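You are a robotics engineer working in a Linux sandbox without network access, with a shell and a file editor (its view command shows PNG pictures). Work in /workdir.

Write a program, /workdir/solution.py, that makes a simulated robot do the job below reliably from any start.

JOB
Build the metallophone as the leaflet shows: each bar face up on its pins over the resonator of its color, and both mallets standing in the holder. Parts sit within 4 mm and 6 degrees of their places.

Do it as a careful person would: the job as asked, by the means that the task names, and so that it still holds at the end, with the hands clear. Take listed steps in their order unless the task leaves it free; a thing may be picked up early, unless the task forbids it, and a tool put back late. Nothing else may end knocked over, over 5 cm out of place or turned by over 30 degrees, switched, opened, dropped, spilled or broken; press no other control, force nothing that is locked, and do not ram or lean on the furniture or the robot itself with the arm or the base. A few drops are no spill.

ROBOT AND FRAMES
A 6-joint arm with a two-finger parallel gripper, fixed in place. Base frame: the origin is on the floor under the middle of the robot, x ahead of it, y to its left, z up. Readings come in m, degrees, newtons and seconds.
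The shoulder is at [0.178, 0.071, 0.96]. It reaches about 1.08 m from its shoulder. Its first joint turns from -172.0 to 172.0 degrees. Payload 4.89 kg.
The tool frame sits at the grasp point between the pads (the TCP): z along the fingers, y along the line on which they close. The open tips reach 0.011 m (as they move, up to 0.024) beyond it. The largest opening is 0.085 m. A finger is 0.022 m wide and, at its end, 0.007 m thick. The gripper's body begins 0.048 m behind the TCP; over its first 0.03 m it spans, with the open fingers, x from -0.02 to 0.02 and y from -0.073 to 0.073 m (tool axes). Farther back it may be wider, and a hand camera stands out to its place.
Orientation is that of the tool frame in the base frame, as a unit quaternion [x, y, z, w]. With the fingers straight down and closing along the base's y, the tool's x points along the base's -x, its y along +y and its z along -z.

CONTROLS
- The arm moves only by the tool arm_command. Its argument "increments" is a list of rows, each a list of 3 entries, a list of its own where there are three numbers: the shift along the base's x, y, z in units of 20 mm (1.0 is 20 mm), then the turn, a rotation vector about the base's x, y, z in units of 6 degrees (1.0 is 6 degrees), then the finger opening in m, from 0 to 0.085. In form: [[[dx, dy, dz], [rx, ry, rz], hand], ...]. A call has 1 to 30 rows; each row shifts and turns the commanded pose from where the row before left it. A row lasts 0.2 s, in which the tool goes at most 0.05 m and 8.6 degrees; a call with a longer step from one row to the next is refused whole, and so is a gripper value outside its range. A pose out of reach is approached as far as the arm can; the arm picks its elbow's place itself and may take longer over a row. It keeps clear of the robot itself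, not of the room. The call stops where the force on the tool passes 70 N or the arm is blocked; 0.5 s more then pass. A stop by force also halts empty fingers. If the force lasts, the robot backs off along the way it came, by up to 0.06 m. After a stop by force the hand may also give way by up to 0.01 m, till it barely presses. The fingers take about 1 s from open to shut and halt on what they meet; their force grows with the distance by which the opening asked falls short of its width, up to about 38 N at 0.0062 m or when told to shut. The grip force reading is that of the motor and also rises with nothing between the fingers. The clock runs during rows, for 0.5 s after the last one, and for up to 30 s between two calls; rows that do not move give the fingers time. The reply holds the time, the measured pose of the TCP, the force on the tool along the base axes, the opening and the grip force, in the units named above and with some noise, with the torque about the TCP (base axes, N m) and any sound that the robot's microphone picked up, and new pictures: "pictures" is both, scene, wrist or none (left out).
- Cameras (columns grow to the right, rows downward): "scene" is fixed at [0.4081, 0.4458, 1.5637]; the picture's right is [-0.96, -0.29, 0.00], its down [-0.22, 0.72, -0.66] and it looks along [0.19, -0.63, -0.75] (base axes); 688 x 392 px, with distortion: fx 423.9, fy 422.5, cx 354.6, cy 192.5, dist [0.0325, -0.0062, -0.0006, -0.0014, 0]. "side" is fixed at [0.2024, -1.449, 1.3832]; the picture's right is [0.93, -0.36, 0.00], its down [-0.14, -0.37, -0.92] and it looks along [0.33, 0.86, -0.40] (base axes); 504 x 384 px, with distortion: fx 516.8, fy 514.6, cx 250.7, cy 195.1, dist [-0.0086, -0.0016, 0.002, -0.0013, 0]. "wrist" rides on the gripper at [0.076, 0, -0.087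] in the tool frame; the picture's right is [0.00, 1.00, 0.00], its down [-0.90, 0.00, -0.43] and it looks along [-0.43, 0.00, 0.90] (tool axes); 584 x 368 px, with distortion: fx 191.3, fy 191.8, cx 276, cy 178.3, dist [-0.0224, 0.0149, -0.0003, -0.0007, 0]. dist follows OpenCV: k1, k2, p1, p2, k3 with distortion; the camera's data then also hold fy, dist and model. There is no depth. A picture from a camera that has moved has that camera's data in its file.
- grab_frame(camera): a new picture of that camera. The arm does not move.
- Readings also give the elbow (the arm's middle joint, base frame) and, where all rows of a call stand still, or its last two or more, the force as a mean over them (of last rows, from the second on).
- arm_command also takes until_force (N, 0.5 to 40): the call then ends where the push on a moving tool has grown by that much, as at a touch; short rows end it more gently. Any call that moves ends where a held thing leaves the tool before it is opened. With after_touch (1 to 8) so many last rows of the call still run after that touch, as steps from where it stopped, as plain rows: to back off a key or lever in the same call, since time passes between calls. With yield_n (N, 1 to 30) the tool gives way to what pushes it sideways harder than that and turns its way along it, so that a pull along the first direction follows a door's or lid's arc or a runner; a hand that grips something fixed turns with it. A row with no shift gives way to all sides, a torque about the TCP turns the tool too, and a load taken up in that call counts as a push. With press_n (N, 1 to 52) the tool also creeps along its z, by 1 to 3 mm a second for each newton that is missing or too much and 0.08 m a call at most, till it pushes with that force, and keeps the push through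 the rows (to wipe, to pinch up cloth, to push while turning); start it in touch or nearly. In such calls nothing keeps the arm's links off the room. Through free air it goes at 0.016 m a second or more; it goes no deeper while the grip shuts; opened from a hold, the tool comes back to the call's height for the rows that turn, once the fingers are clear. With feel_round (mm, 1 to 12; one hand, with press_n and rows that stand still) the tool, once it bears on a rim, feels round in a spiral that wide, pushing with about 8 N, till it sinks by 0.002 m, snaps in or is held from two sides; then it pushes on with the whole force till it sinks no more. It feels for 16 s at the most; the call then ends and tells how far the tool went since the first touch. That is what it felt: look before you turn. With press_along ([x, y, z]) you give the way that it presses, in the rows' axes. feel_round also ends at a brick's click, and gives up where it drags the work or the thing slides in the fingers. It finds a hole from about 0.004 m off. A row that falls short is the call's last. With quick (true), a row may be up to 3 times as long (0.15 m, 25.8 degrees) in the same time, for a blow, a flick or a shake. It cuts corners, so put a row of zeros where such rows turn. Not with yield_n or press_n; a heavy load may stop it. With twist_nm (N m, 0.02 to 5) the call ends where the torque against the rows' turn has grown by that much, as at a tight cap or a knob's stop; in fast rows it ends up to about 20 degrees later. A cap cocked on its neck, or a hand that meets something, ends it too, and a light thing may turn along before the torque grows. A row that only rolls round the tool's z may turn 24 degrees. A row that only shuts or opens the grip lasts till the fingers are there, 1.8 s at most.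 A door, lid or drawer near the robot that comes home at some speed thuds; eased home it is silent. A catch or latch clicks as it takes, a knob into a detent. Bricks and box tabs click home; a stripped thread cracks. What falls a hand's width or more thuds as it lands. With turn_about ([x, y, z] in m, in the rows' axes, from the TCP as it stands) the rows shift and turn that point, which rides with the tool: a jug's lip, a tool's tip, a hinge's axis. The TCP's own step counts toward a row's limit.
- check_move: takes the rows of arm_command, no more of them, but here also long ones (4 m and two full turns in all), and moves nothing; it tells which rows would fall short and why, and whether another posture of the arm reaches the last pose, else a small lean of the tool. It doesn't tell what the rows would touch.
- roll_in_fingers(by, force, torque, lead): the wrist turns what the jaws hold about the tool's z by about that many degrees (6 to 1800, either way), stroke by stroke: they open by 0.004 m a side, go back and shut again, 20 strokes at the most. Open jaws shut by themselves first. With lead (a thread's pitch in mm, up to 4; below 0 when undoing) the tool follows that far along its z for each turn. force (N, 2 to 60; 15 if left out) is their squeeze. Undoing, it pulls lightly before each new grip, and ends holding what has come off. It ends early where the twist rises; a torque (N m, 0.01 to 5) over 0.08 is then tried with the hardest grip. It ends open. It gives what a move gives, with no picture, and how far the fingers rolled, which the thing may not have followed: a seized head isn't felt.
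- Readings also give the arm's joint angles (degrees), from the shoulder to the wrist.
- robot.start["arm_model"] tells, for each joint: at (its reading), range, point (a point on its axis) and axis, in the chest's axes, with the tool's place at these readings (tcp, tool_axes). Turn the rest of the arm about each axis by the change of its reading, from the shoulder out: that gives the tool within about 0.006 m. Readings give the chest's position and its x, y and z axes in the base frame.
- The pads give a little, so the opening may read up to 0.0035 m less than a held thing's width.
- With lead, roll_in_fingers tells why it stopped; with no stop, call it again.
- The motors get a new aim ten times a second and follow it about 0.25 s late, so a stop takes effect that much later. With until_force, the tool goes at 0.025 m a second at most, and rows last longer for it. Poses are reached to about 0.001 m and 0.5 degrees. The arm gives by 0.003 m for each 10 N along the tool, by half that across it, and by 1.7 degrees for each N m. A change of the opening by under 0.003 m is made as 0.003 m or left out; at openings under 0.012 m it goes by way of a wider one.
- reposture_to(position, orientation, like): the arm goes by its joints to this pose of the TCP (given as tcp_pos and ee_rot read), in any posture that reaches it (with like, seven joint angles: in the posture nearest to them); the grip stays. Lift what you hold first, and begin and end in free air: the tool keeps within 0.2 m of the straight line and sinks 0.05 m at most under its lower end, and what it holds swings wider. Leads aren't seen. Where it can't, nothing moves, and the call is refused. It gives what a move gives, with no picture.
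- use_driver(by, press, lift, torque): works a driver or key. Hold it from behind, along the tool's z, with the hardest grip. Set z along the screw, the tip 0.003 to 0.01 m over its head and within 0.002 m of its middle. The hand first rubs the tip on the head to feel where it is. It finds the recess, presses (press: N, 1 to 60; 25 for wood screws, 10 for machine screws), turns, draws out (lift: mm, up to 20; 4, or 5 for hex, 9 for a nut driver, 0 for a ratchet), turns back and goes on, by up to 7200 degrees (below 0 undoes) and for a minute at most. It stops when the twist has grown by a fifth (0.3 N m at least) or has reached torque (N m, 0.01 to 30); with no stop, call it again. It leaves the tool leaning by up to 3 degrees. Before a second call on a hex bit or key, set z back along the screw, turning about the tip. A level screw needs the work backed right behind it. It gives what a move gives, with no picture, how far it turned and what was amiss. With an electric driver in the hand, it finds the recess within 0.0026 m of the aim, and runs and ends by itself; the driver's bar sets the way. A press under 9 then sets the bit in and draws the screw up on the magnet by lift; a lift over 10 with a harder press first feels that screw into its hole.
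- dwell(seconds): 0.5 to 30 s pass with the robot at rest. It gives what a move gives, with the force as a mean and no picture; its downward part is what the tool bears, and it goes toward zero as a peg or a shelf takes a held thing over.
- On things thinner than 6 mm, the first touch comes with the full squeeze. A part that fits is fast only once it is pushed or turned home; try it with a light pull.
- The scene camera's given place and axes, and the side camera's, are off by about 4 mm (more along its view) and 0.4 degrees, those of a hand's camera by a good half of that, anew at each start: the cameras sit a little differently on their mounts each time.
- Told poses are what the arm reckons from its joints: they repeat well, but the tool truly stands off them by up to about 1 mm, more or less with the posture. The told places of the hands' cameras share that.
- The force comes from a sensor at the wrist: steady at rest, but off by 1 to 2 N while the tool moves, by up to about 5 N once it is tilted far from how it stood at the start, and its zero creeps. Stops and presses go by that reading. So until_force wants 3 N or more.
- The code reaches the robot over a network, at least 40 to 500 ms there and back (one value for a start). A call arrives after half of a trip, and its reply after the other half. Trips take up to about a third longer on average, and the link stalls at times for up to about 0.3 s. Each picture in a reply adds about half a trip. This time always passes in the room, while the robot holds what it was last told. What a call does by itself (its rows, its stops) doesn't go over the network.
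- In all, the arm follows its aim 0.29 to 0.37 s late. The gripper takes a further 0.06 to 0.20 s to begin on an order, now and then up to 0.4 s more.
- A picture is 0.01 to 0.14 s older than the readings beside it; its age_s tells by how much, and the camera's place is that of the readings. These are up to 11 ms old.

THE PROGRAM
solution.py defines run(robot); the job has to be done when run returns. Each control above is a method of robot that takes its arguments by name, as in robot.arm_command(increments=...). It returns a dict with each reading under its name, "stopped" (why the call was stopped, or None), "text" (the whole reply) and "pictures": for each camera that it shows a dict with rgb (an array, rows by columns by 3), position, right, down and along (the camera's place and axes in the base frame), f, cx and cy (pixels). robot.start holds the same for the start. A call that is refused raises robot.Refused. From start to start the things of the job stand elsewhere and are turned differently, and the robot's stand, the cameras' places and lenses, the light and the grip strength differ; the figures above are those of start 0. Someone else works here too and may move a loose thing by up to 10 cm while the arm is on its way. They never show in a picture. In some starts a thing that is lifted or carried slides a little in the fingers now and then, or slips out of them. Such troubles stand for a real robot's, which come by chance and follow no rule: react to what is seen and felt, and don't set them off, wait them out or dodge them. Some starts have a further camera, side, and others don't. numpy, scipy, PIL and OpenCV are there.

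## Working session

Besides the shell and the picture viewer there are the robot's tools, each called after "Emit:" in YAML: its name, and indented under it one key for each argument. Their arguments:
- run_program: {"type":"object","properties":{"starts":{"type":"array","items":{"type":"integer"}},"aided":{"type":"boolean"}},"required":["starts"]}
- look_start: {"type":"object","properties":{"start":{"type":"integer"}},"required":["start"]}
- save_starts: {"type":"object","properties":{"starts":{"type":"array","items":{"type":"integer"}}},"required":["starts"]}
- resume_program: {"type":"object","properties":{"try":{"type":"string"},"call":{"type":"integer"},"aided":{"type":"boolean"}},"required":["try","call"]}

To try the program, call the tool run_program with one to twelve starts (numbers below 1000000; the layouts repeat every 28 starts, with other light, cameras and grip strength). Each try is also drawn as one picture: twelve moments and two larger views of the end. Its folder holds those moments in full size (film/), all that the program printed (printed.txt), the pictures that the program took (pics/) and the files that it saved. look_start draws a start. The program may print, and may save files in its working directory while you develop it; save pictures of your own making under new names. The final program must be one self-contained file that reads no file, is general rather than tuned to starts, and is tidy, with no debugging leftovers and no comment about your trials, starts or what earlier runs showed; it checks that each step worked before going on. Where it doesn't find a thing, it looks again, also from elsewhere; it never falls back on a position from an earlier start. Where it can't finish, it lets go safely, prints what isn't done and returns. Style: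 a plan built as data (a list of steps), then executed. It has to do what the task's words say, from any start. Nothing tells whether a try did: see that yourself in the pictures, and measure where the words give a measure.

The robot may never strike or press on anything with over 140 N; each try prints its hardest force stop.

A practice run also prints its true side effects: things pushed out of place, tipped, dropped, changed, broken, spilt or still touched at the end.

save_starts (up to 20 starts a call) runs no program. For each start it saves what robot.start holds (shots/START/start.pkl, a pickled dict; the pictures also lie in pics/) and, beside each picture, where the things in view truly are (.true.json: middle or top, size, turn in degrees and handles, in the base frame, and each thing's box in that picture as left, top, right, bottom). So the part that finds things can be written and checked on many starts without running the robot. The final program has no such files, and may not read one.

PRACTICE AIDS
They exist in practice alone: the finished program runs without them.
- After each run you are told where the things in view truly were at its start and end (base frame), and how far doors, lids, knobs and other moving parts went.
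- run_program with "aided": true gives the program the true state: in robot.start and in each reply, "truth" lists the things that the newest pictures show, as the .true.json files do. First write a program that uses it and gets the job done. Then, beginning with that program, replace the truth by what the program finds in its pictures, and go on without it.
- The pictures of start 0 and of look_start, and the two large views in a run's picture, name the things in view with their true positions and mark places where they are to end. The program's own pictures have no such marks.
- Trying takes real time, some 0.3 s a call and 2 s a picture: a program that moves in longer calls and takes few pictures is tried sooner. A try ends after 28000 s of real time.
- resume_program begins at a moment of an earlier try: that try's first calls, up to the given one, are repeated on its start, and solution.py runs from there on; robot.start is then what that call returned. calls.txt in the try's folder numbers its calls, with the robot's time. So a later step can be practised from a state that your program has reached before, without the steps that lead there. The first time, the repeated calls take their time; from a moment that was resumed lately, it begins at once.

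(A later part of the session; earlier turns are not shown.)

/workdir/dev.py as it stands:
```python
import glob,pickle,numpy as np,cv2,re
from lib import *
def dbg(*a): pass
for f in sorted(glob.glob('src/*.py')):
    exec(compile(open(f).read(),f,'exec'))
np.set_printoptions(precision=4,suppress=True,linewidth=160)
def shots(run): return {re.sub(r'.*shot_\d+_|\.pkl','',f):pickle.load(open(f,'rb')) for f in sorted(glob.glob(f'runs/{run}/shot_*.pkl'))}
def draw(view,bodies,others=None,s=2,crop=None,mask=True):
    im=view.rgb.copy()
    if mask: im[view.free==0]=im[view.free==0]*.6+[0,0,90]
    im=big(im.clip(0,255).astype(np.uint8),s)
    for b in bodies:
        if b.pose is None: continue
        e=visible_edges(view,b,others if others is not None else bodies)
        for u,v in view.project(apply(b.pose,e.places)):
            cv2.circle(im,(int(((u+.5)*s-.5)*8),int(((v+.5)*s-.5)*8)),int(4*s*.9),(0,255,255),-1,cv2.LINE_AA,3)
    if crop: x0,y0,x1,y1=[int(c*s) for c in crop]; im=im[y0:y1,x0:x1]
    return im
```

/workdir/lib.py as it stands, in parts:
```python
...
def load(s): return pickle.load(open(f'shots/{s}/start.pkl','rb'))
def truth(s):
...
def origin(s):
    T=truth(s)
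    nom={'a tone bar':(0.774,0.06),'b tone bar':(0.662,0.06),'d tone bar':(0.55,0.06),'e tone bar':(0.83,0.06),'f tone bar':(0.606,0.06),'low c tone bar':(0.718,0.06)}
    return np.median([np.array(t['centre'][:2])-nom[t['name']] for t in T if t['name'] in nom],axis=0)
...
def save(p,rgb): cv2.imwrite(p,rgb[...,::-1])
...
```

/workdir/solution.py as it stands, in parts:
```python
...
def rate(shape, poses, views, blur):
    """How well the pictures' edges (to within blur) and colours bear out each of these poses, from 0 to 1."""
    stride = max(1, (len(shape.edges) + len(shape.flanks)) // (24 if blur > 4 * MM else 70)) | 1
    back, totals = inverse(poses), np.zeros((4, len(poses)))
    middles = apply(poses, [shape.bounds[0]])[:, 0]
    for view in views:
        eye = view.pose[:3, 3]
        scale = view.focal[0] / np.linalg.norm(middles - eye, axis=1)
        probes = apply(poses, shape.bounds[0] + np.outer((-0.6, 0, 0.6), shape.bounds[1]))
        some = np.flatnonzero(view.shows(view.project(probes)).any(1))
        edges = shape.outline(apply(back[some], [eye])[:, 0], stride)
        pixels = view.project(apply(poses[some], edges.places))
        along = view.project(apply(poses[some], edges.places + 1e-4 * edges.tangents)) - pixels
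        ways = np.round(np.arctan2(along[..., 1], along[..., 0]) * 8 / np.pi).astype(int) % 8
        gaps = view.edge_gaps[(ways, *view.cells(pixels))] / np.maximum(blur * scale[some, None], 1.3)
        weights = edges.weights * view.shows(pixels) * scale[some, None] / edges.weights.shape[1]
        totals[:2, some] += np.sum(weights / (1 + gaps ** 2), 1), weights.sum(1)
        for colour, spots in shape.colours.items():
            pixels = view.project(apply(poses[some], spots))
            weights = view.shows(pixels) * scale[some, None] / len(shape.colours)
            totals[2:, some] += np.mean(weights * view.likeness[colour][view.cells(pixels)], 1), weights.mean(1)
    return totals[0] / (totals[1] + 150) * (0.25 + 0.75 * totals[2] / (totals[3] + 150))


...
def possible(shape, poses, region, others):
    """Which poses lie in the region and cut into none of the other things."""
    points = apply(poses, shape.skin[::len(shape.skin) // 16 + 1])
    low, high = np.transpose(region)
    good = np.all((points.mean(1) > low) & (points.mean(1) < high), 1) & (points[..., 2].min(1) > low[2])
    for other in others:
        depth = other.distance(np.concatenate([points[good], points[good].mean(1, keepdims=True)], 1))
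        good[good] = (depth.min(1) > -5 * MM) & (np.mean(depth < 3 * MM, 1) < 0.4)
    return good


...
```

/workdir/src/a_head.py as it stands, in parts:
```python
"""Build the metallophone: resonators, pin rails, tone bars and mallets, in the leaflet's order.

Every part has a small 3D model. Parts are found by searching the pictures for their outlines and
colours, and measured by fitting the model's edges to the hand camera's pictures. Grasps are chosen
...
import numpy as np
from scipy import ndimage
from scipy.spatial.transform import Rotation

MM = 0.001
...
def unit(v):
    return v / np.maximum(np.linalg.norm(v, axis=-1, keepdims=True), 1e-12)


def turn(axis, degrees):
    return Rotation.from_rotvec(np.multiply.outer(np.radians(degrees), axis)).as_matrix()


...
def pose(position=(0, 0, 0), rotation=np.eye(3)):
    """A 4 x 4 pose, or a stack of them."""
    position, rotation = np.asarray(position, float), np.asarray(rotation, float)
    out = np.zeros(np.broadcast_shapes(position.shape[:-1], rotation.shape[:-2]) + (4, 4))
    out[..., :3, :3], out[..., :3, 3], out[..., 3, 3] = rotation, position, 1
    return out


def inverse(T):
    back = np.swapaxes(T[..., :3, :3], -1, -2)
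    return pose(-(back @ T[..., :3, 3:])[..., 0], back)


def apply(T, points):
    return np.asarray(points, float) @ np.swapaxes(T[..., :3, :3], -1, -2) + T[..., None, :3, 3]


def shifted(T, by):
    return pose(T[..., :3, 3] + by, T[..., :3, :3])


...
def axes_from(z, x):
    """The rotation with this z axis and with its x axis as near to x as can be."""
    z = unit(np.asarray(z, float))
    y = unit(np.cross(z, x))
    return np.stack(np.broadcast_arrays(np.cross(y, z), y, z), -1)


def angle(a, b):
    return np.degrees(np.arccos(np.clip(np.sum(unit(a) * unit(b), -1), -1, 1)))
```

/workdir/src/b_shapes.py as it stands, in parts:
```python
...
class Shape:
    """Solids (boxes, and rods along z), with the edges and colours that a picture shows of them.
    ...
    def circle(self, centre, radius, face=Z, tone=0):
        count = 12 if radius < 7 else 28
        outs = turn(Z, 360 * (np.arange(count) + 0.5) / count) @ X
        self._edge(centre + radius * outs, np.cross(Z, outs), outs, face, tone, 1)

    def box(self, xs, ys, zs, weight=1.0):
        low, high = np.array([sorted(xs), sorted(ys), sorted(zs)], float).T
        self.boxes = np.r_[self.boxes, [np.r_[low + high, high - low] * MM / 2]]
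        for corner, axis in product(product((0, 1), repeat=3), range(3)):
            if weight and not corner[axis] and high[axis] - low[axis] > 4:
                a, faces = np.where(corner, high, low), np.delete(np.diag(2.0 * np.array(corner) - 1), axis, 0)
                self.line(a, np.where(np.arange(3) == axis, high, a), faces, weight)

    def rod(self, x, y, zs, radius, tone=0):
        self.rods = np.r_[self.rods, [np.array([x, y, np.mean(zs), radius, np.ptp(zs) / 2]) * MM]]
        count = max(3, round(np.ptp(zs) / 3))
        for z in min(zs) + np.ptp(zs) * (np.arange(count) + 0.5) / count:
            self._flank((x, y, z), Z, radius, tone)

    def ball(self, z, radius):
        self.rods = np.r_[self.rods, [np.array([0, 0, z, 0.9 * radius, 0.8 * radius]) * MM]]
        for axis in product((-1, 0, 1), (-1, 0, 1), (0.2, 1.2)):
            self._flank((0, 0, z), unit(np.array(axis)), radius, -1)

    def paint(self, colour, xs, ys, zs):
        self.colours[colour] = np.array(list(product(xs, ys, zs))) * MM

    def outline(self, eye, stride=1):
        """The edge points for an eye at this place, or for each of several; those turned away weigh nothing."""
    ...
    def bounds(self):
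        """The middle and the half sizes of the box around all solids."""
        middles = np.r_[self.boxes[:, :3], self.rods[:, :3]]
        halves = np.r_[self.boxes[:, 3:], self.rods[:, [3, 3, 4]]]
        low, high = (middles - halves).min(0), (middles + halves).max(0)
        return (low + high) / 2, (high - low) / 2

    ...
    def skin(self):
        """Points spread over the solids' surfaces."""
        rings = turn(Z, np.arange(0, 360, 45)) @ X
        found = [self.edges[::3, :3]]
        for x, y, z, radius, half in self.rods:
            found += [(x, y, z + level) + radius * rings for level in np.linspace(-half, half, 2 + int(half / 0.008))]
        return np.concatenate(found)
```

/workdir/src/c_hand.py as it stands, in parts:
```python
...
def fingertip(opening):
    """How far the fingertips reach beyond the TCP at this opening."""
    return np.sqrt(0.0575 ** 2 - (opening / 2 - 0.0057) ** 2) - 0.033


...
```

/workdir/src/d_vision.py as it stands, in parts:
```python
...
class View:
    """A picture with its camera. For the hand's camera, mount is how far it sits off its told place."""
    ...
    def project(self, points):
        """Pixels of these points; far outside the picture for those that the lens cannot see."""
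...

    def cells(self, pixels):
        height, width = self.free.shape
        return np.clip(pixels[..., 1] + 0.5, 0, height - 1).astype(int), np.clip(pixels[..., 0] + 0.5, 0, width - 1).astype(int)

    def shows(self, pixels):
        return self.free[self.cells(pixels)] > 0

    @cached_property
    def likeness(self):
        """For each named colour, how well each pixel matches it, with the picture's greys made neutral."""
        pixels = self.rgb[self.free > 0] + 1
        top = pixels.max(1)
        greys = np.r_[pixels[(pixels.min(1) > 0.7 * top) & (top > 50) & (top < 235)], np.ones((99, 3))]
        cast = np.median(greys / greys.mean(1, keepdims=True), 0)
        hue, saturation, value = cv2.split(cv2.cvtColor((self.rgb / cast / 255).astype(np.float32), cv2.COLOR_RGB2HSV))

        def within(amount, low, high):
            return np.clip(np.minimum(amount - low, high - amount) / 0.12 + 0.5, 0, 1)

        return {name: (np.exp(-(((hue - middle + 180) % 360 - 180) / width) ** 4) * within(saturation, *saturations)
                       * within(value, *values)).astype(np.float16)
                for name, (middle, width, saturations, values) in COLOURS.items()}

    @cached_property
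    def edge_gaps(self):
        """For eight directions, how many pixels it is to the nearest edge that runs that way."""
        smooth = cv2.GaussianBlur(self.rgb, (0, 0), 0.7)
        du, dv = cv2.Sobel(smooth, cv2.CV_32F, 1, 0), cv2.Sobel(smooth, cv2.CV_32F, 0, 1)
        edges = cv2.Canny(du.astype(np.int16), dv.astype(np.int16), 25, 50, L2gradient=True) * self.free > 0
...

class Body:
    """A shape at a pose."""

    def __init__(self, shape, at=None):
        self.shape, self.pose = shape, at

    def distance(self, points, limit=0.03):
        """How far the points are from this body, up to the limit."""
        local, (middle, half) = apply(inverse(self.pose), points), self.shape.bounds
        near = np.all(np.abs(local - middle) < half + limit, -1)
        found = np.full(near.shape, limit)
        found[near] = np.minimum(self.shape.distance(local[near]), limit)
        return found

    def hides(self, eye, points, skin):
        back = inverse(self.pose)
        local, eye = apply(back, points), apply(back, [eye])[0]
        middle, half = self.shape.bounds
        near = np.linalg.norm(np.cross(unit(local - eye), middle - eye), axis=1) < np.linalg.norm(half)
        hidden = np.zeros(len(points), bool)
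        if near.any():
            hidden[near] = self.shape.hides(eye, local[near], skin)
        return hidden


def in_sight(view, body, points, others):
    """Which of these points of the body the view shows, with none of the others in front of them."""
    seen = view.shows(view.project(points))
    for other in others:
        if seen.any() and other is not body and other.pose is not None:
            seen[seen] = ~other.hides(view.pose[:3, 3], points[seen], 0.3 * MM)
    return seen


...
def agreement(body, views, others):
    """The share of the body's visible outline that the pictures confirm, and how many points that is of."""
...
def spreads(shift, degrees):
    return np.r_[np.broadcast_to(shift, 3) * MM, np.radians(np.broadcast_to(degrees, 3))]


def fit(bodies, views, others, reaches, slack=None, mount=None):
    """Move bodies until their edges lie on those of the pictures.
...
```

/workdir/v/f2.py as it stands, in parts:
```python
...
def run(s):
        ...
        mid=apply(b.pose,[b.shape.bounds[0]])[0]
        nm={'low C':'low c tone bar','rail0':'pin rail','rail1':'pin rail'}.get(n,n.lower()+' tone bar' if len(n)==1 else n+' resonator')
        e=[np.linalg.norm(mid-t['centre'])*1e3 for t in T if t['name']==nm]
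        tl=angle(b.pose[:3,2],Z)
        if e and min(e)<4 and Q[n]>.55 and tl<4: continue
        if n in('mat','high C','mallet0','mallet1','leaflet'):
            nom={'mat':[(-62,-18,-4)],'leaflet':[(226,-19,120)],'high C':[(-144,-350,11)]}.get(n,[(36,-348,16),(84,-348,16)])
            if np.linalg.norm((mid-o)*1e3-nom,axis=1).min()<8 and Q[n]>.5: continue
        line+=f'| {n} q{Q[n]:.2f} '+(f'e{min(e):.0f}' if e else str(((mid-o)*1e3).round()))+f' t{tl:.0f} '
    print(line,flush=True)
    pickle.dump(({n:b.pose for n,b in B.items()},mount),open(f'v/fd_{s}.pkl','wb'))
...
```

View /workdir/v/a.png

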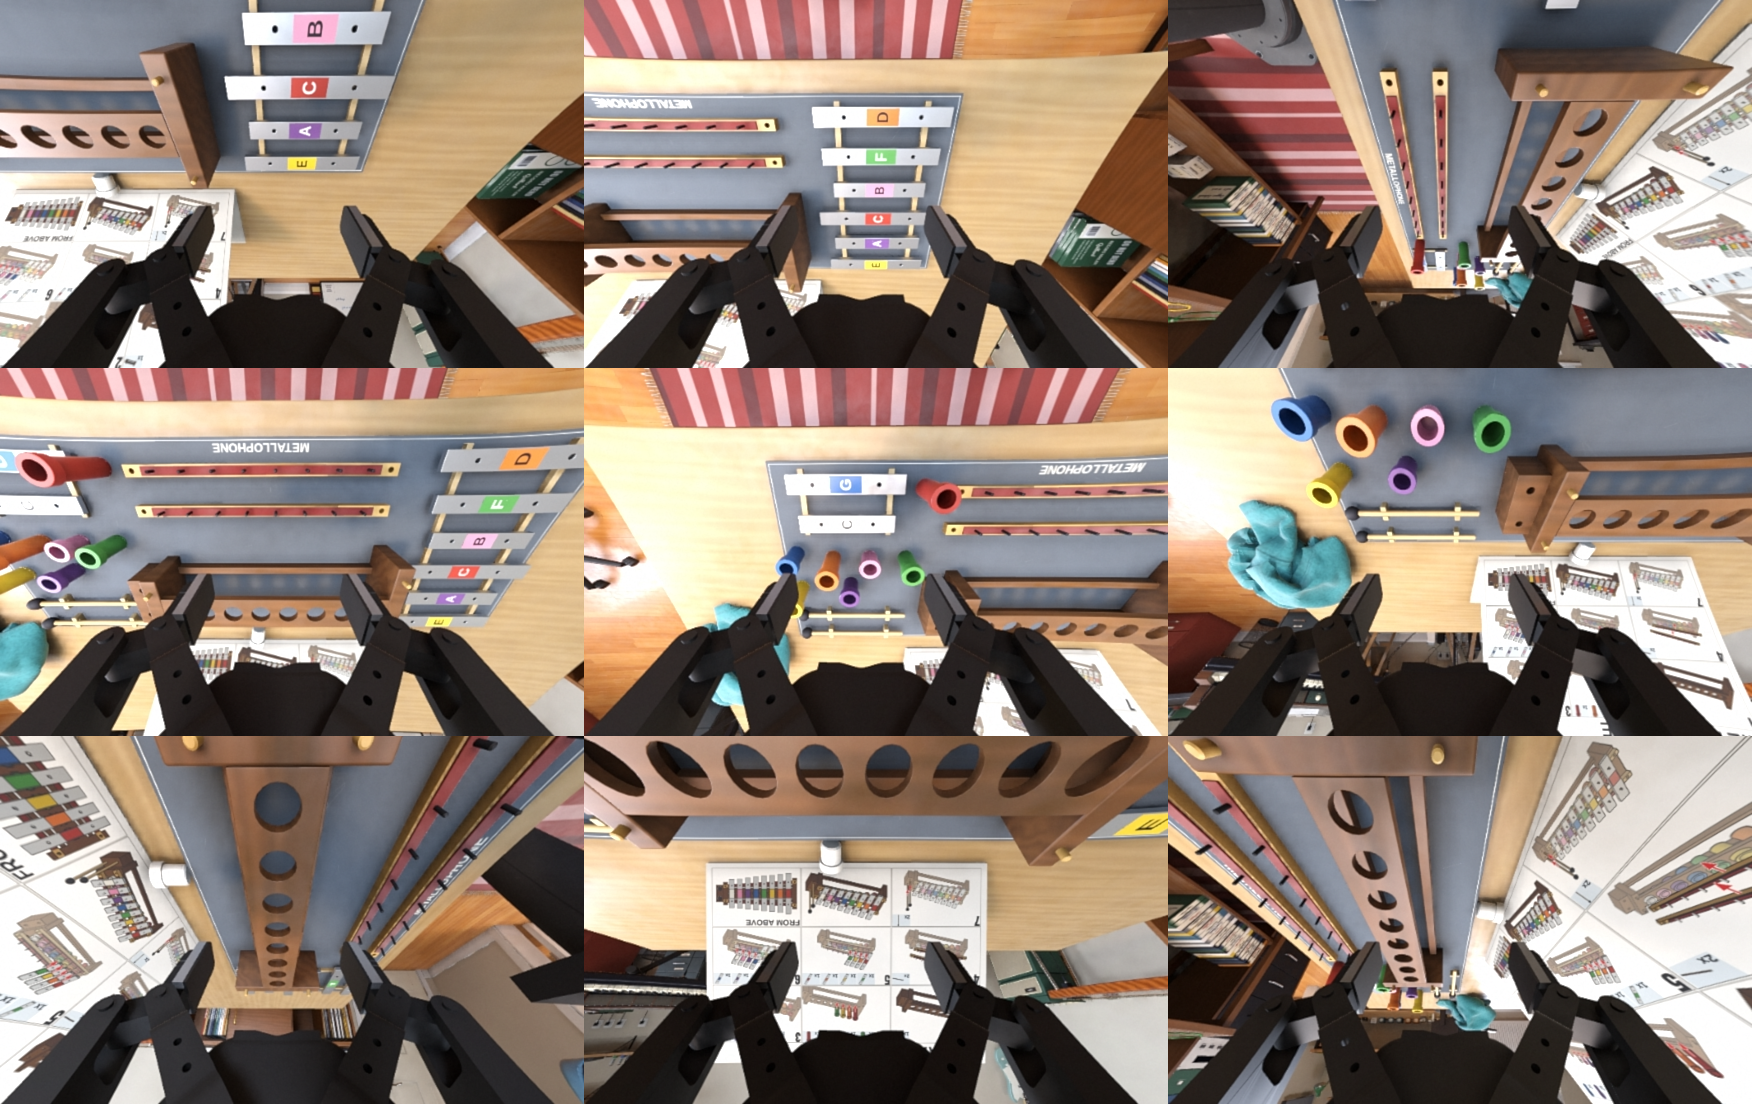

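```bash
cd /workdir && cat > src/b_things.py <<'E'
class Body:
    """A shape at a pose, which is None until it has been found."""

    stances = [np.eye(3)]  # the ways it lies on a flat top, with its length along x

    def __init__(self, name, shape, at=None):
        self.name, self.shape, self.pose = name, shape, at

    @property
    def middle(self):
        return apply(self.pose, [self.shape.bounds[0]])[0]

    def distance(self, points, limit=0.03):
        """How far the points are from this body, up to the limit."""
        local, (middle, half) = apply(inverse(self.pose), points), self.shape.bounds
        near = np.all(np.abs(local - middle) < half + np.asarray(limit)[..., None], -1)
        found = np.full(near.shape, np.inf)
        if near.any():
            found[near] = self.shape.distance(local[near])
        return np.minimum(found, limit)

    def hides(self, eye, points, skin):
        back = inverse(self.pose)
        local, eye = apply(back, points), apply(back, [eye])[0]
        middle, half = self.shape.bounds
        near = np.linalg.norm(np.cross(unit(local - eye), middle - eye), axis=1) < np.linalg.norm(half)
        hidden = np.zeros(len(points), bool)
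        if near.any():
            hidden[near] = self.shape.hides(eye, local[near], skin)
        return hidden


# The kit, in millimetres. The frame's origin is on the mat under the middle of its row of holes,
# and its y axis points to its wide end.
NOTES = [('red', 'low C', 0), ('orange', 'D', 2), ('yellow', 'E', 4), ('green', 'F', 5),
         ('blue', 'G', 7), ('purple', 'A', 9), ('pink', 'B', 11), ('white', 'high C', 12)]
HOLE_ROW = 140 - 40.0 * np.arange(8)
FRAME_TOP, HOLDER_TOP, HOLDER_FLOOR, MAT_THICKNESS = 75, 53, 8, 9
PEG_Y, PEG_HEIGHT, RAIL_SLANT = 171, 12, 0.0588
COLLAR, FELT_TOP, PIN_TOP, BAR_THICKNESS = 12, 16, 33, 8
MALLET_X, MALLET_Y = 24, -200


def rail_x(y):
    """How far the rails run from the frame's middle line."""
    return 46.25 + RAIL_SLANT * y


class Frame(Body):
    stances = [turn(Z, 90)]

    def __init__(self):
        shape = Shape()
        shape.box((-26, 26), (-161, 161), (FRAME_TOP - 10, FRAME_TOP), 0.5)
        shape.box((-76, 76), (161, 181), (0, FRAME_TOP), 0.5)
        shape.box((-55.5, 55.5), (-161, -181), (0, FRAME_TOP), 0.5)
        shape.box((-42, 42), (-181, -218), (0, HOLDER_TOP), 0.5)
        for side in (-1, 1):
            shape.box((side * 34, side * 44), (-161, 161), (6, 16), 0)
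            shape.circle((side * MALLET_X, MALLET_Y, HOLDER_TOP), 4.4, tone=-1)
            for y in (PEG_Y, -PEG_Y):
                shape.rod(side * rail_x(y), y, (FRAME_TOP, FRAME_TOP + PEG_HEIGHT - 1), 3, 1)
        for y in HOLE_ROW:
            shape.circle((0, y, FRAME_TOP), 13.6)
        shape.paint('walnut', (-20, 20), np.linspace(-200, 170, 12), [FRAME_TOP - 7])
        super().__init__('frame', shape)


class Mat(Body):
    def __init__(self):
        shape = Shape()
        shape.box((-439.5, 439.5), (-168, 168), (-MAT_THICKNESS, 0))
        shape.paint('grey', np.linspace(-425, 425, 7), (-155, 155), [0])
        super().__init__('mat', shape)


class Leaflet(Body):
    stances = [turn(X, 60)]

    def __init__(self):
        shape = Shape()
        shape.box((-210, 210), (0, 297), (-3, 0))
        shape.paint('white', np.linspace(-203, 203, 5), (6, 100, 200, 291), [0])
        super().__init__('leaflet', shape)


E
python - <<'E'
s=open('/workdir/src/d_vision.py').read()
s=s[:s.index('class Body:')]+s[s.index('def in_sight'):]
open('/workdir/src/d_vision.py','w').write(s)
E
cat > src/c_parts.py <<'E'
# ---------------------------------------------------------------- the parts and the ways to hold them

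# tools: tool poses in the part's frame that hold it alike, given its symmetry. A grip that is not
# final serves only to set the part down in a better way.
Grip = namedtuple('Grip', 'tools width cost final')
DOWN = np.diag([-1.0, 1.0, -1.0])


def tilted(degrees):
    """The tool pointing down and leaning about its closing line; above zero its camera is the lower side."""
    return turn(Y, -degrees) @ DOWN


def grip(point, rotation, width, bite, turns, cost=0.0, final=True):
    """A grip of this width whose fingertips reach by bite beyond a point of the part (all in mm)."""
    tool = pose(np.multiply(point, MM) - rotation[:, 2] * (fingertip(width * MM) - bite * MM), rotation)
    return Grip(pose(rotation=turn(Z, np.arange(turns) * 360 / turns)) @ tool, width * MM, cost, final)


class Part(Body):
    """A loose part. Its seat is its place in the frame's axes, and it starts to engage at entry above that.

    It may be let go up to longest_drop above its seat. rests are the ways to set it down on the mat.
    """

    longest_drop, rests, seated = 3 * MM, [np.eye(3)], False

    def __init__(self, name, shape, seat, entry, grips):
        super().__init__(name, shape)
        self.seat, self.entry, self.grips = seat, entry * MM, grips


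class Tube(Part):
    """A resonator along z, with its origin in the middle of its mouth."""

    def __init__(self, index):
        colour, _, semitone = NOTES[index]
        shape, length = Shape(), 81.9 / 2 ** (semitone / 12) - 3
        shape.rod(0, 0, (-COLLAR, 0), 16)
        shape.rod(0, 0, (-length, -COLLAR), 12.8)
        shape.circle((0, 0, 0), 16)
        shape.circle((0, 0, 0), 10, tone=-1)
        shape.circle((0, 0, -COLLAR), 16, -Z)
        shape.circle((0, 0, -length), 12.8, -Z)
        shape.paint(colour, (-8.5, 8.5), (-8.5, 8.5), (-1, -COLLAR, 6 - length))
        grips = [grip((0, 0, -COLLAR / 2), tilted(tilt), 32, 4 + abs(tilt) / 20, 24, 0.4 * (tilt < 0))
                 for tilt in range(-60, 76, 5)]
        super().__init__(f'{colour} resonator', shape, pose((0, HOLE_ROW[index] * MM, (FRAME_TOP + COLLAR) * MM)),
                         length - COLLAR, grips)
        self.longest_drop = min(self.entry - 10 * MM, 20 * MM)
        self.rests = [np.eye(3), turn(Y, 90 - np.degrees(np.arctan(3.2 / (length - COLLAR))))]
        self.stances = [np.eye(3), turn(X, 180), turn(Y, 90)]


class Rail(Part):
    """A pin rail along x, with its origin in the middle of its underside."""

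    stances = [np.eye(3), turn(X, 90)]
    PINS = HOLE_ROW * np.hypot(1, RAIL_SLANT)

    def __init__(self, side):
        shape = Shape()
        shape.box((-182, 182), (-8, 8), (0, 13))
        shape.box((-157.5, 157.5), (-5.5, 5.5), (13, FELT_TOP), 0.5)
        for end in (-1, 1):
            shape.circle((end * 171.3, 0, 13), 3.4, tone=-1)
        for x in self.PINS:
            shape.rod(x, 0, (FELT_TOP, PIN_TOP - 0.5), 1.9, -1)
        shape.paint('maple', np.linspace(-178, 178, 8), (-7, 7), [3])
        shape.paint('black', self.PINS, [0], [26])
        grips = [grip((x, 0, 3 + 11 * np.sin(np.radians(abs(tilt)))), tilted(tilt), 16, 0, 2, abs(x) / 30)
                 for x in (0, -20, 20, -40, 40) for tilt in (0, -12, 12)]
        grips += [grip((x, 0, 27), turn(Z, 90) @ tilted(tilt), 3.8, 5, 2, 1, final=False)
                  for x in self.PINS[3:5] for tilt in (-50, -45, -40, 40, 45, 50)]
        seat = pose((side * rail_x(0) * MM, 0, FRAME_TOP * MM), axes_from(Z, (side * RAIL_SLANT, 1, 0)))
        super().__init__(f'{"far" if side > 0 else "near"} pin rail', shape, seat, PEG_HEIGHT, grips)


class Bar(Part):
    """A tone bar along x, with its origin in the middle of its face."""

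    def __init__(self, index):
        colour, note, semitone = NOTES[index]
        shape, half = Shape(), 99.5 / 2 ** (semitone / 24)
        shape.box((-half, half), (-13, 13), (-BAR_THICKNESS, 0))
        for end in (-1, 1):
            shape.circle((end * rail_x(HOLE_ROW[index]), 0, 0), 2.7, tone=-1)
            shape.line((end * 22, -13, 0), (end * 22, 13, 0))
        shape.paint('steel', (4 - half, -29, 29, half - 4), (-8, 8), [0])
        shape.paint(colour, (-18, -14, 14, 18), (-8, 8), [0])
        grips = [grip((x, 0, 11 * np.sin(np.radians(abs(tilt))) - BAR_THICKNESS), tilted(tilt), 26, 0.5, 2, abs(x) / 10)
                 for x in (0, -12, 12) for tilt in (0, -12, 12)]
        seat = pose((0, HOLE_ROW[index] * MM, (FRAME_TOP + FELT_TOP + BAR_THICKNESS) * MM))
        super().__init__(f'{note} bar', shape, seat, PIN_TOP - FELT_TOP, grips)


class Mallet(Part):
    """A mallet along z, with its origin at the end of its handle."""

    stances, rests, longest_drop = [turn(Y, 90)], [turn(Y, 87.9)], 25 * MM

    def __init__(self, side):
        shape = Shape()
        shape.rod(0, 0, (0, 179), 3.6, 1)
        shape.ball(189, 10.5)
        shape.circle((0, 0, 0), 3.6, -Z, 1)
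        shape.paint('maple', [0], [0], np.linspace(4, 172, 12))
        shape.paint('black', (-4, 4), (-4, 4), (185, 193))
        grips = [grip((0, 0, z), tilted(tilt), 7.2, 6 - abs(90 - tilt) / 15, 24, abs(z - 85) / 60)
                 for z in (65, 85, 105) for tilt in range(45, 91, 5)]
        super().__init__(f'{"far" if side > 0 else "near"} mallet', shape,
                         pose(np.array([side * MALLET_X, MALLET_Y, HOLDER_FLOOR]) * MM), HOLDER_TOP - HOLDER_FLOOR, grips)


E
git mv 2>/dev/null; mv src/c_hand.py src/c_0hand.py
cat > src/e_find.py <<'E'
# ---------------------------------------------------------------- finding things

def rate(shape, poses, views, blur):
    """How well the pictures' edges (to within blur) and colours bear out each of these poses, from 0 to 1."""
    stride = max(1, (len(shape.edges) + len(shape.flanks)) // (24 if blur > 4 * MM else 70)) | 1
    back, totals = inverse(poses), np.zeros((4, len(poses)))
    probes = apply(poses, shape.bounds[0] + np.outer((0, -0.6, 0.6), shape.bounds[1]))
    for view in views:
        eye = view.pose[:3, 3]
        some = np.flatnonzero(view.shows(view.project(probes)).any(1))
        scale = view.focal[0] / np.linalg.norm(probes[some, :1] - eye, axis=2)
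        edges = shape.outline(apply(back[some], [eye])[:, 0], stride)
        pixels = view.project(apply(poses[some], edges.places))
        along = view.project(apply(poses[some], edges.places + 1e-4 * edges.tangents)) - pixels
        ways = np.round(np.arctan2(along[..., 1], along[..., 0]) * 8 / np.pi).astype(int) % 8
        gaps = view.edge_gaps[(ways, *view.cells(pixels))] / np.maximum(blur * scale, 1.3)
        weights = edges.weights * view.shows(pixels) * scale
        totals[:2, some] += np.mean(weights / (1 + gaps ** 2), 1), weights.mean(1)
        for colour, spots in shape.colours.items():
            pixels = view.project(apply(poses[some], spots))
            weights = view.shows(pixels) * scale / len(shape.colours)
            totals[2:, some] += np.mean(weights * view.likeness[colour][view.cells(pixels)], 1), weights.mean(1)
    return totals[0] / (totals[1] + 150) * (0.25 + 0.75 * totals[2] / (totals[3] + 150))


def lowest(shape, poses):
    return apply(poses, shape.skin)[..., 2].min(-1)


def along_edges(shape, stance, views, levels, random, count):
    """Poses, with the underside between these levels, that lay a long edge onto a straight edge of a picture."""
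    rays = np.concatenate([view.segments @ view.pose[:3, :3].T for view in views])
    eyes = np.concatenate([np.tile(view.pose[:3, 3], (len(view.segments), 1)) for view in views])
    places, tangents = np.hsplit(np.r_[shape.edges[:, :6], shape.flanks[:, :6]], 2)
    places = random.choice(places[np.abs(tangents @ stance[0]) > 0.999], 6 * count) @ stance.T
    heights = random.uniform(*levels, len(places)) + places[:, 2] - lowest(shape, pose(rotation=stance))
    pick = random.integers(len(rays), size=len(places))
    rays, eyes = rays[pick], eyes[pick, None]
    ends = eyes + rays * (heights[:, None, None] - eyes[..., 2:]) / np.minimum(rays[..., 2:], -0.1)
    run = (ends[:, 1] - ends[:, 0]) * random.choice((-1, 1), (len(ends), 1))
    length = np.linalg.norm(run, axis=1) / shape.bounds[1].max()
    keep = (length < 2.1) & (length > random.uniform(0.1, 0.8, len(run))) & (rays[..., 2].max(1) < -0.1)
    yaw = axes_from(Z, run[keep])
    return pose(ends[keep].mean(1) - (yaw @ places[keep, :, None])[..., 0], yaw @ stance)[:count]


def tube_guesses(shape, views, region, levels, others, random):
    """Poses of a tube that stands, lies or leans on something, where the pictures show most of its colour."""
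    grid = np.array(list(product(*(np.arange(low, high, 5 * MM) for low, high in region[:2]), [0])))
    props = np.concatenate([apply(other.pose, other.shape.surface(random, 6000)) for other in others])
    props = random.permutation(props[(props[:, 2] > levels[0] + 15 * MM) & (props[:, 2] < levels[0] + 80 * MM)])
    props = np.resize(props, (40000, 3)) + random.normal(0, 8 * MM, (40000, 3))
    leaning = turn(Z, random.uniform(0, 360, len(props))) @ turn(X, random.uniform(25, 100, len(props)))
    lying = along_edges(shape, turn(Y, 90), views, levels, random, 12000)
    lying = lying @ pose(np.outer(random.normal(0, 12 * MM, len(lying)), Y))
    (colour, spots), = shape.colours.items()
    kept = []
    for poses in (pose(grid), pose(grid[::2], turn(X, 180)), pose(props, leaning), lying):
        poses = shifted(poses, np.outer(random.uniform(*levels, len(poses)) - lowest(shape, poses), Z))
        poses = poses[possible(shape, poses, region, others)]
        pixels = [view.project(apply(poses, spots[::5])) for view in views]
        shares = [np.sum(view.likeness[colour][view.cells(at)] * view.shows(at), 1) for view, at in zip(views, pixels)]
        seen = [np.sum(view.shows(at), 1) for view, at in zip(views, pixels)]
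        kept.append(poses[np.argsort(-np.sum(shares, 0) / (np.sum(seen, 0) + 2))[:12000 if colour == 'white' else 1500]])
    return np.concatenate(kept)


def possible(shape, poses, region, others, closely=False):
    """Which poses lie in the region and cut into none of the other things."""
    low, high = np.transpose(region)
    points = apply(poses, shape.core if closely else shape.core[::len(shape.core) // 6])
    good = np.all((points.mean(1) > low) & (points.mean(1) < high), 1) & (points[..., 2].min(1) > low[2])
    for other in others:
        depth = other.distance(points[good], 4 * MM)
        good[good] = np.mean(depth < 0, 1) < (0.08 if closely else 0.3)
    return good


def best_apart(shape, poses, apart, count):
    """The first of these poses, leaving out those that nearly repeat an earlier one."""
    middle, half = shape.bounds
    marks = apply(poses, middle + np.outer((-1, 1), half * (half == half.max())))
    kept = []
    for k in range(len(poses)):
        if len(kept) < count and not np.any(np.linalg.norm(marks[kept] - marks[k], axis=2).max(1) < apart):
            kept.append(k)
    return poses[kept]


def quality(body, views, others):
    """How well the pictures' edges and colours confirm the body where it is, from 0 to 1."""
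    shares = []
    for colour, spots in body.shape.colours.items():
        points = apply(body.pose, spots)
        values = [view.likeness[colour][view.cells(view.project(points[in_sight(view, body, points, others)]))]
                  for view in views]
        shares.append(np.mean(np.concatenate(values + [[0.3]])))
    share, count = agreement(body, views, others)
    return share * count / (count + 15) * (0.5 + 0.5 * np.mean(shares))


def levelled(body):
    """The body's pose laid exactly into the stance that it is near, and its upward axis; None if there is none."""
    for up in [sign * stance[2] for stance in body.stances for sign in (1, -1)]:
        tilt = np.cross(body.pose[:3, :3] @ up, Z)
        if angle(body.pose[:3, :3] @ up, Z) < 20:
            rotation = Rotation.from_rotvec(unit(tilt) * np.arcsin(np.linalg.norm(tilt))).as_matrix() @ body.pose[:3, :3]
            return pose(body.middle - rotation @ body.shape.bounds[0], rotation), np.abs(up)
    return None


def search(body, poses, views, region, others, random):
    """Refine these guesses of the body's pose and move it to the best; gives its quality there."""
    shape, (middle, half) = body.shape, body.shape.bounds
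    levers = np.sqrt(half @ half - half ** 2)
    for blur, count in ((7 * MM, 60), (5 * MM, 30), (3.5 * MM, 16), (2.5 * MM, 8), (1.5 * MM, 4)):
        poses = poses[possible(shape, poses, region, others)]
        poses = poses[np.argsort(-rate(shape, poses, views, blur))[:800]]
        best = best_apart(shape, poses[possible(shape, poses, region, others, True)], 2.5 * blur, count)
        poses = np.repeat(best, 1600 // count, 0)
        steps = random.normal(0, 0.7 * blur, (len(poses), 6)) * (random.random((len(poses), 6)) < 0.5)
        turns = turn(unit(steps[:, 3:] / levers), np.degrees(np.linalg.norm(steps[:, 3:] / levers, axis=1)))
        poses = np.r_[best, poses @ pose(middle + steps[:, :3] * np.where(half > 3 * levers, 3, 1) - turns @ middle, turns)]
    results = [(0.0, None)]
    for body.pose in best:
        fit({body: spreads(5, 8)}, views, others, (4, 2.5, 2))
        trials = [(quality(body, views, others), body.pose)]
        if levelled(body):
            body.pose, up = levelled(body)
            fit({body: spreads(5, 0.02 + 8 * up)}, views, others, (3, 2))
            trials.append((quality(body, views, others) + 0.04, body.pose))
        results += [trial for trial in trials if possible(shape, trial[1][None], region, others, True)[0]]
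    score, body.pose = max(results, key=lambda result: result[0])
    return score


E
python - <<'E'
s=open('/workdir/src/b_shapes.py').read()
s+='''    @cached_property
    def core(self):
        """Points spread through the solids."""
        middle, half = self.bounds
        points = middle + half * np.random.default_rng(0).uniform(-1, 1, (4000, 3))
        return points[self.distance(points) < -0.5 * MM][:60]

    def surface(self, random, count):
        """Random points on and in the solids."""
        points = self.bounds[0] + self.bounds[1] * random.uniform(-1, 1, (count, 3))
        return points[self.distance(points) < 0][:int(count * min(1, self.bounds[1].max() / 0.2) ** 3)]


'''
s=s.replace("        return np.concatenate(found)\n\n\n    @cached","        return np.concatenate(found)\n\n    @cached")
open('/workdir/src/b_shapes.py','w').write(s)
s=open('/workdir/src/a_head.py').read()
s=s.replace("return Rotation.from_rotvec(np.multiply.outer(np.radians(degrees), axis)).as_matrix()","return Rotation.from_rotvec(np.radians(degrees)[..., None] * axis).as_matrix()")
s=s.replace("from scipy import ndimage\n","")
open('/workdir/src/a_head.py','w').write(s)
E
cat > src/g_bench.py <<'E'
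# ---------------------------------------------------------------- the bench and what lies on it

WORKSPACE = ((0.3, 1.2), (-0.8, 0.6), (0.66, 1.1))
BENCH_HEIGHTS = (0.70, 0.80)
FOUND = 0.42
VIEW_SLACK, MOUNT_SLACK = spreads(0.25, 0.04), spreads(3, 0.3)


class Bench:
    """What is known of the things on the table."""

    def __init__(self, parts):
        self.frame, self.mat, self.leaflet, self.parts = Frame(), Mat(), Leaflet(), parts
        self.random = np.random.default_rng(0)

    def things(self, *but):
        return [thing for thing in [self.frame, self.mat, self.leaflet] + self.parts
                if thing.pose is not None and thing not in but]

    @property
    def level(self):
        """The height of the mat's top."""
        return self.frame.pose[2, 3]

    def region(self, middle, half):
        """The space over the table within half of this place."""
        heights = (self.level - (MAT_THICKNESS + 5) * MM, self.level + 0.25)
        return tuple((middle[k] - half[k], middle[k] + half[k]) for k in range(2)) + (heights,)

    def find(self, body, views, region=None, raised=0.0):
        """Search these views for a body that lies on the table, the mat or what is raised this much above it."""
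        body.pose, others = None, self.things(body)
        if body is self.frame:
            region, levels = region or WORKSPACE, BENCH_HEIGHTS
        else:
            region = region or self.region(self.frame.pose[:3, 3], (0.36, 0.56))
            levels = self.level + raised + np.array([-MAT_THICKNESS, 9 if isinstance(body, (Bar, Mallet)) else 1]) * MM
        if isinstance(body, Tube):
            guesses = tube_guesses(body.shape, views, region, levels, others, self.random)
        else:
            guesses = np.concatenate([along_edges(body.shape, stance, views, levels, self.random, 16000)
                                      for stance in body.stances])
        score = search(body, guesses, views, region, others, self.random)
        dbg('find', body.name, round(score, 2), body.pose is not None and (body.middle - self.frame.pose[:3, 3]).round(4) * 1e3, body.pose is not None and angle(body.pose[:3, 2], Z).round(1))  #dbg
        if score < FOUND:
            body.pose = None
        return body.pose is not None

    def calibrate(self, views):
        """Fit the things and the seat of the hand's camera to all these views at once."""
        things = self.things(self.leaflet)
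        loose = {thing: spreads(4, 2) for thing in things}
        for thing in things:
            if levelled(thing) and (thing in (self.frame, self.mat) or angle(thing.pose[:3, :3] @ levelled(thing)[1], Z) % 179 < 1):
                thing.pose, up = levelled(thing)
                loose[thing] = spreads(4, 0.02 + 2 * up)
        fit(loose, views, self.things(), (5, 3), mount=MOUNT_SLACK)
        fit(loose, views, self.things(), (2.5, 2), slack=VIEW_SLACK, mount=MOUNT_SLACK)


E
cat > v/f3.py <<'E'
import sys,time; sys.path.insert(0,'.')
from dev import *
import dev,os
def run(r):
    s=int(r.split('start')[1]); st=pickle.load(open(f'runs/{r}/start.pkl','rb')); mount=np.eye(4)
    views=[View(c,mount,c['w']) for c in shots(r).values()]
    if r[:3]=='006': views.insert(0,View(st['pictures']['wrist'],mount,.085))
    fixed=[View(st['pictures'][c]) for c in('scene','side') if c in st['pictures']]
    parts=[Bar(i) for i in range(8)]+[Rail(1),Rail(-1),Mallet(1),Mallet(-1)]+[Tube(i) for i in range(8)]
    b=Bench(parts); Q={}; t0=time.time()
    dev.dbg=lambda w,n,q,*a: Q.__setitem__(n,q)
    b.find(b.frame,views[:2]+fixed); near=views[1:]
    fit({b.frame:spreads(8,2)},near,[],(7,5,3)); b.calibrate(near)
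    b.find(b.mat,near); b.find(b.leaflet,near+fixed); b.calibrate(near)
    for p in parts: b.find(p,near)
    b.calibrate(near)
    o=np.r_[origin(s%28),0]+[.75,-.25,.749]; T=truth(s%28); E=[]
    line=f'{r} t={time.time()-t0:.0f} F{((b.frame.pose[:3,3]-o)*1e3).round(1)} m{(mount[:3,3]*1e3).round(1)} '
    for p in [b.mat,b.leaflet]+parts:
        n=p.name
        if p.pose is None: line+=f'| {n} LOST q{Q[n]} '; continue
        nm=n.lower().replace(' bar',' tone bar').replace('far ','').replace('near ','')
        e=[np.linalg.norm(p.middle-b.frame.pose[:3,3]+o-t['centre'])*1e3 for t in T if t['name']==nm]; tl=angle(p.pose[:3,2],Z)
        if e and min(e)<2.5 and Q[n]>.52 and tl<1.5: continue
        nom={'mat':[(-62,-18,-4)],'leaflet':[(226,-19,120)],'high c tone bar':[(-144,-350,11)],'mallet':[(36,-348,16),(84,-348,16)]}.get(nm)
        rel=(p.middle-b.frame.pose[:3,3])*1e3
        if nom and np.linalg.norm(rel-nom,axis=1).min()<(12 if n=='leaflet' else 4) and Q[n]>.5: continue
        line+=f'| {n[:6]} q{Q[n]:.2f} '+(f'e{min(e):.0f}' if e else str(rel.round()))+f' t{tl:.0f} '
    print(line,flush=True)
    pickle.dump(({p.name:p.pose for p in b.things()},mount),open(f'v/fd_{r}.pkl','wb'))
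from multiprocessing import Pool
cv2.setNumThreads(1)
R=[r for r in sorted(os.listdir('runs')) if any(r.startswith(a) for a in sys.argv[1:])]
with Pool(2) as p: p.map(run,R,1)
E
export OMP_NUM_THREADS=1 OPENBLAS_NUM_THREADS=1; time python v/f3.py 007
```

```text
007_start13 t=51 F[ 0.8 -1.7  0.6] m[ 1.2  2.6 -2.7] | high C q0.66 [164. -55.  -8.] t40 | white  q0.55 [182. 121.  25.] t122 
007_start18 t=52 F[-0.7 -3.   0.5] m[ 0.4  0.7 -6. ] | G bar q0.50 e2 t0 | near mallet LOST q0.0 | white  q0.46 [180. 113.  24.] t46 
007_start20 t=52 F[-0.1 -1.4  0.9] m[ 1.3  2.3 -0.8] | low C  q0.74 e3 t0 | D bar q0.89 e3 t0 | E bar q0.56 e721 t0 | F bar q0.79 e3 t0 | G bar LOST q0.0 | A bar q0.83 e3 t0 | B bar q0.79 e3 t0 | near mallet LOST q0.0 | white  q0.74 [ 135. -126.   10.] t60 
007_start23 t=53 F[ 1.3 -2.9 -0. ] m[-1.4  0.5  0.5] | near mallet LOST q0.0 | white  q0.50 [185. 122.  24.] t62 
007_start38 t=49 F[-1.5 -1.5  0.9] m[1.1 1.5 0.4] | low C  q0.69 e2 t7 | G bar q0.60 e3 t0 | far pi q0.58 e2 t17 | near pin rail LOST q0.39 | near mallet LOST q0.0 | yellow q0.51 e2 t0 | blue r q0.53 e3 t0 | white  q0.43 [-137. -244.   19.] t0 
007_start9 t=52 F[ 0.9 -2.1  0.5] m[ 0.4 -0.2  0.2] | low C  q0.76 e3 t0 | F bar q0.79 e3 t0 | G bar q0.84 e2 t5 | A bar q0.75 e3 t0 | B bar q0.78 e3 t0 | far ma q0.68 [  85. -346.   13.] t90 | white  q0.68 [ -33. -306.   18.] t0 
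real	2m37.853s
user	5m2.065s
sys	0m5.685s
```

```bash
cd /workdir && python - <<'E'
from dev import *
a=list(shots('007_start38').values()); b=list(shots('007_start20').values()); c=list(shots('007_start13').values())
save('v/a.png',grid([x['rgb'][:290] for x in (a[5],a[6],a[7],b[2],b[3],b[7],c[5],c[6],c[9])],3))
E
```

```text
(no output)
```

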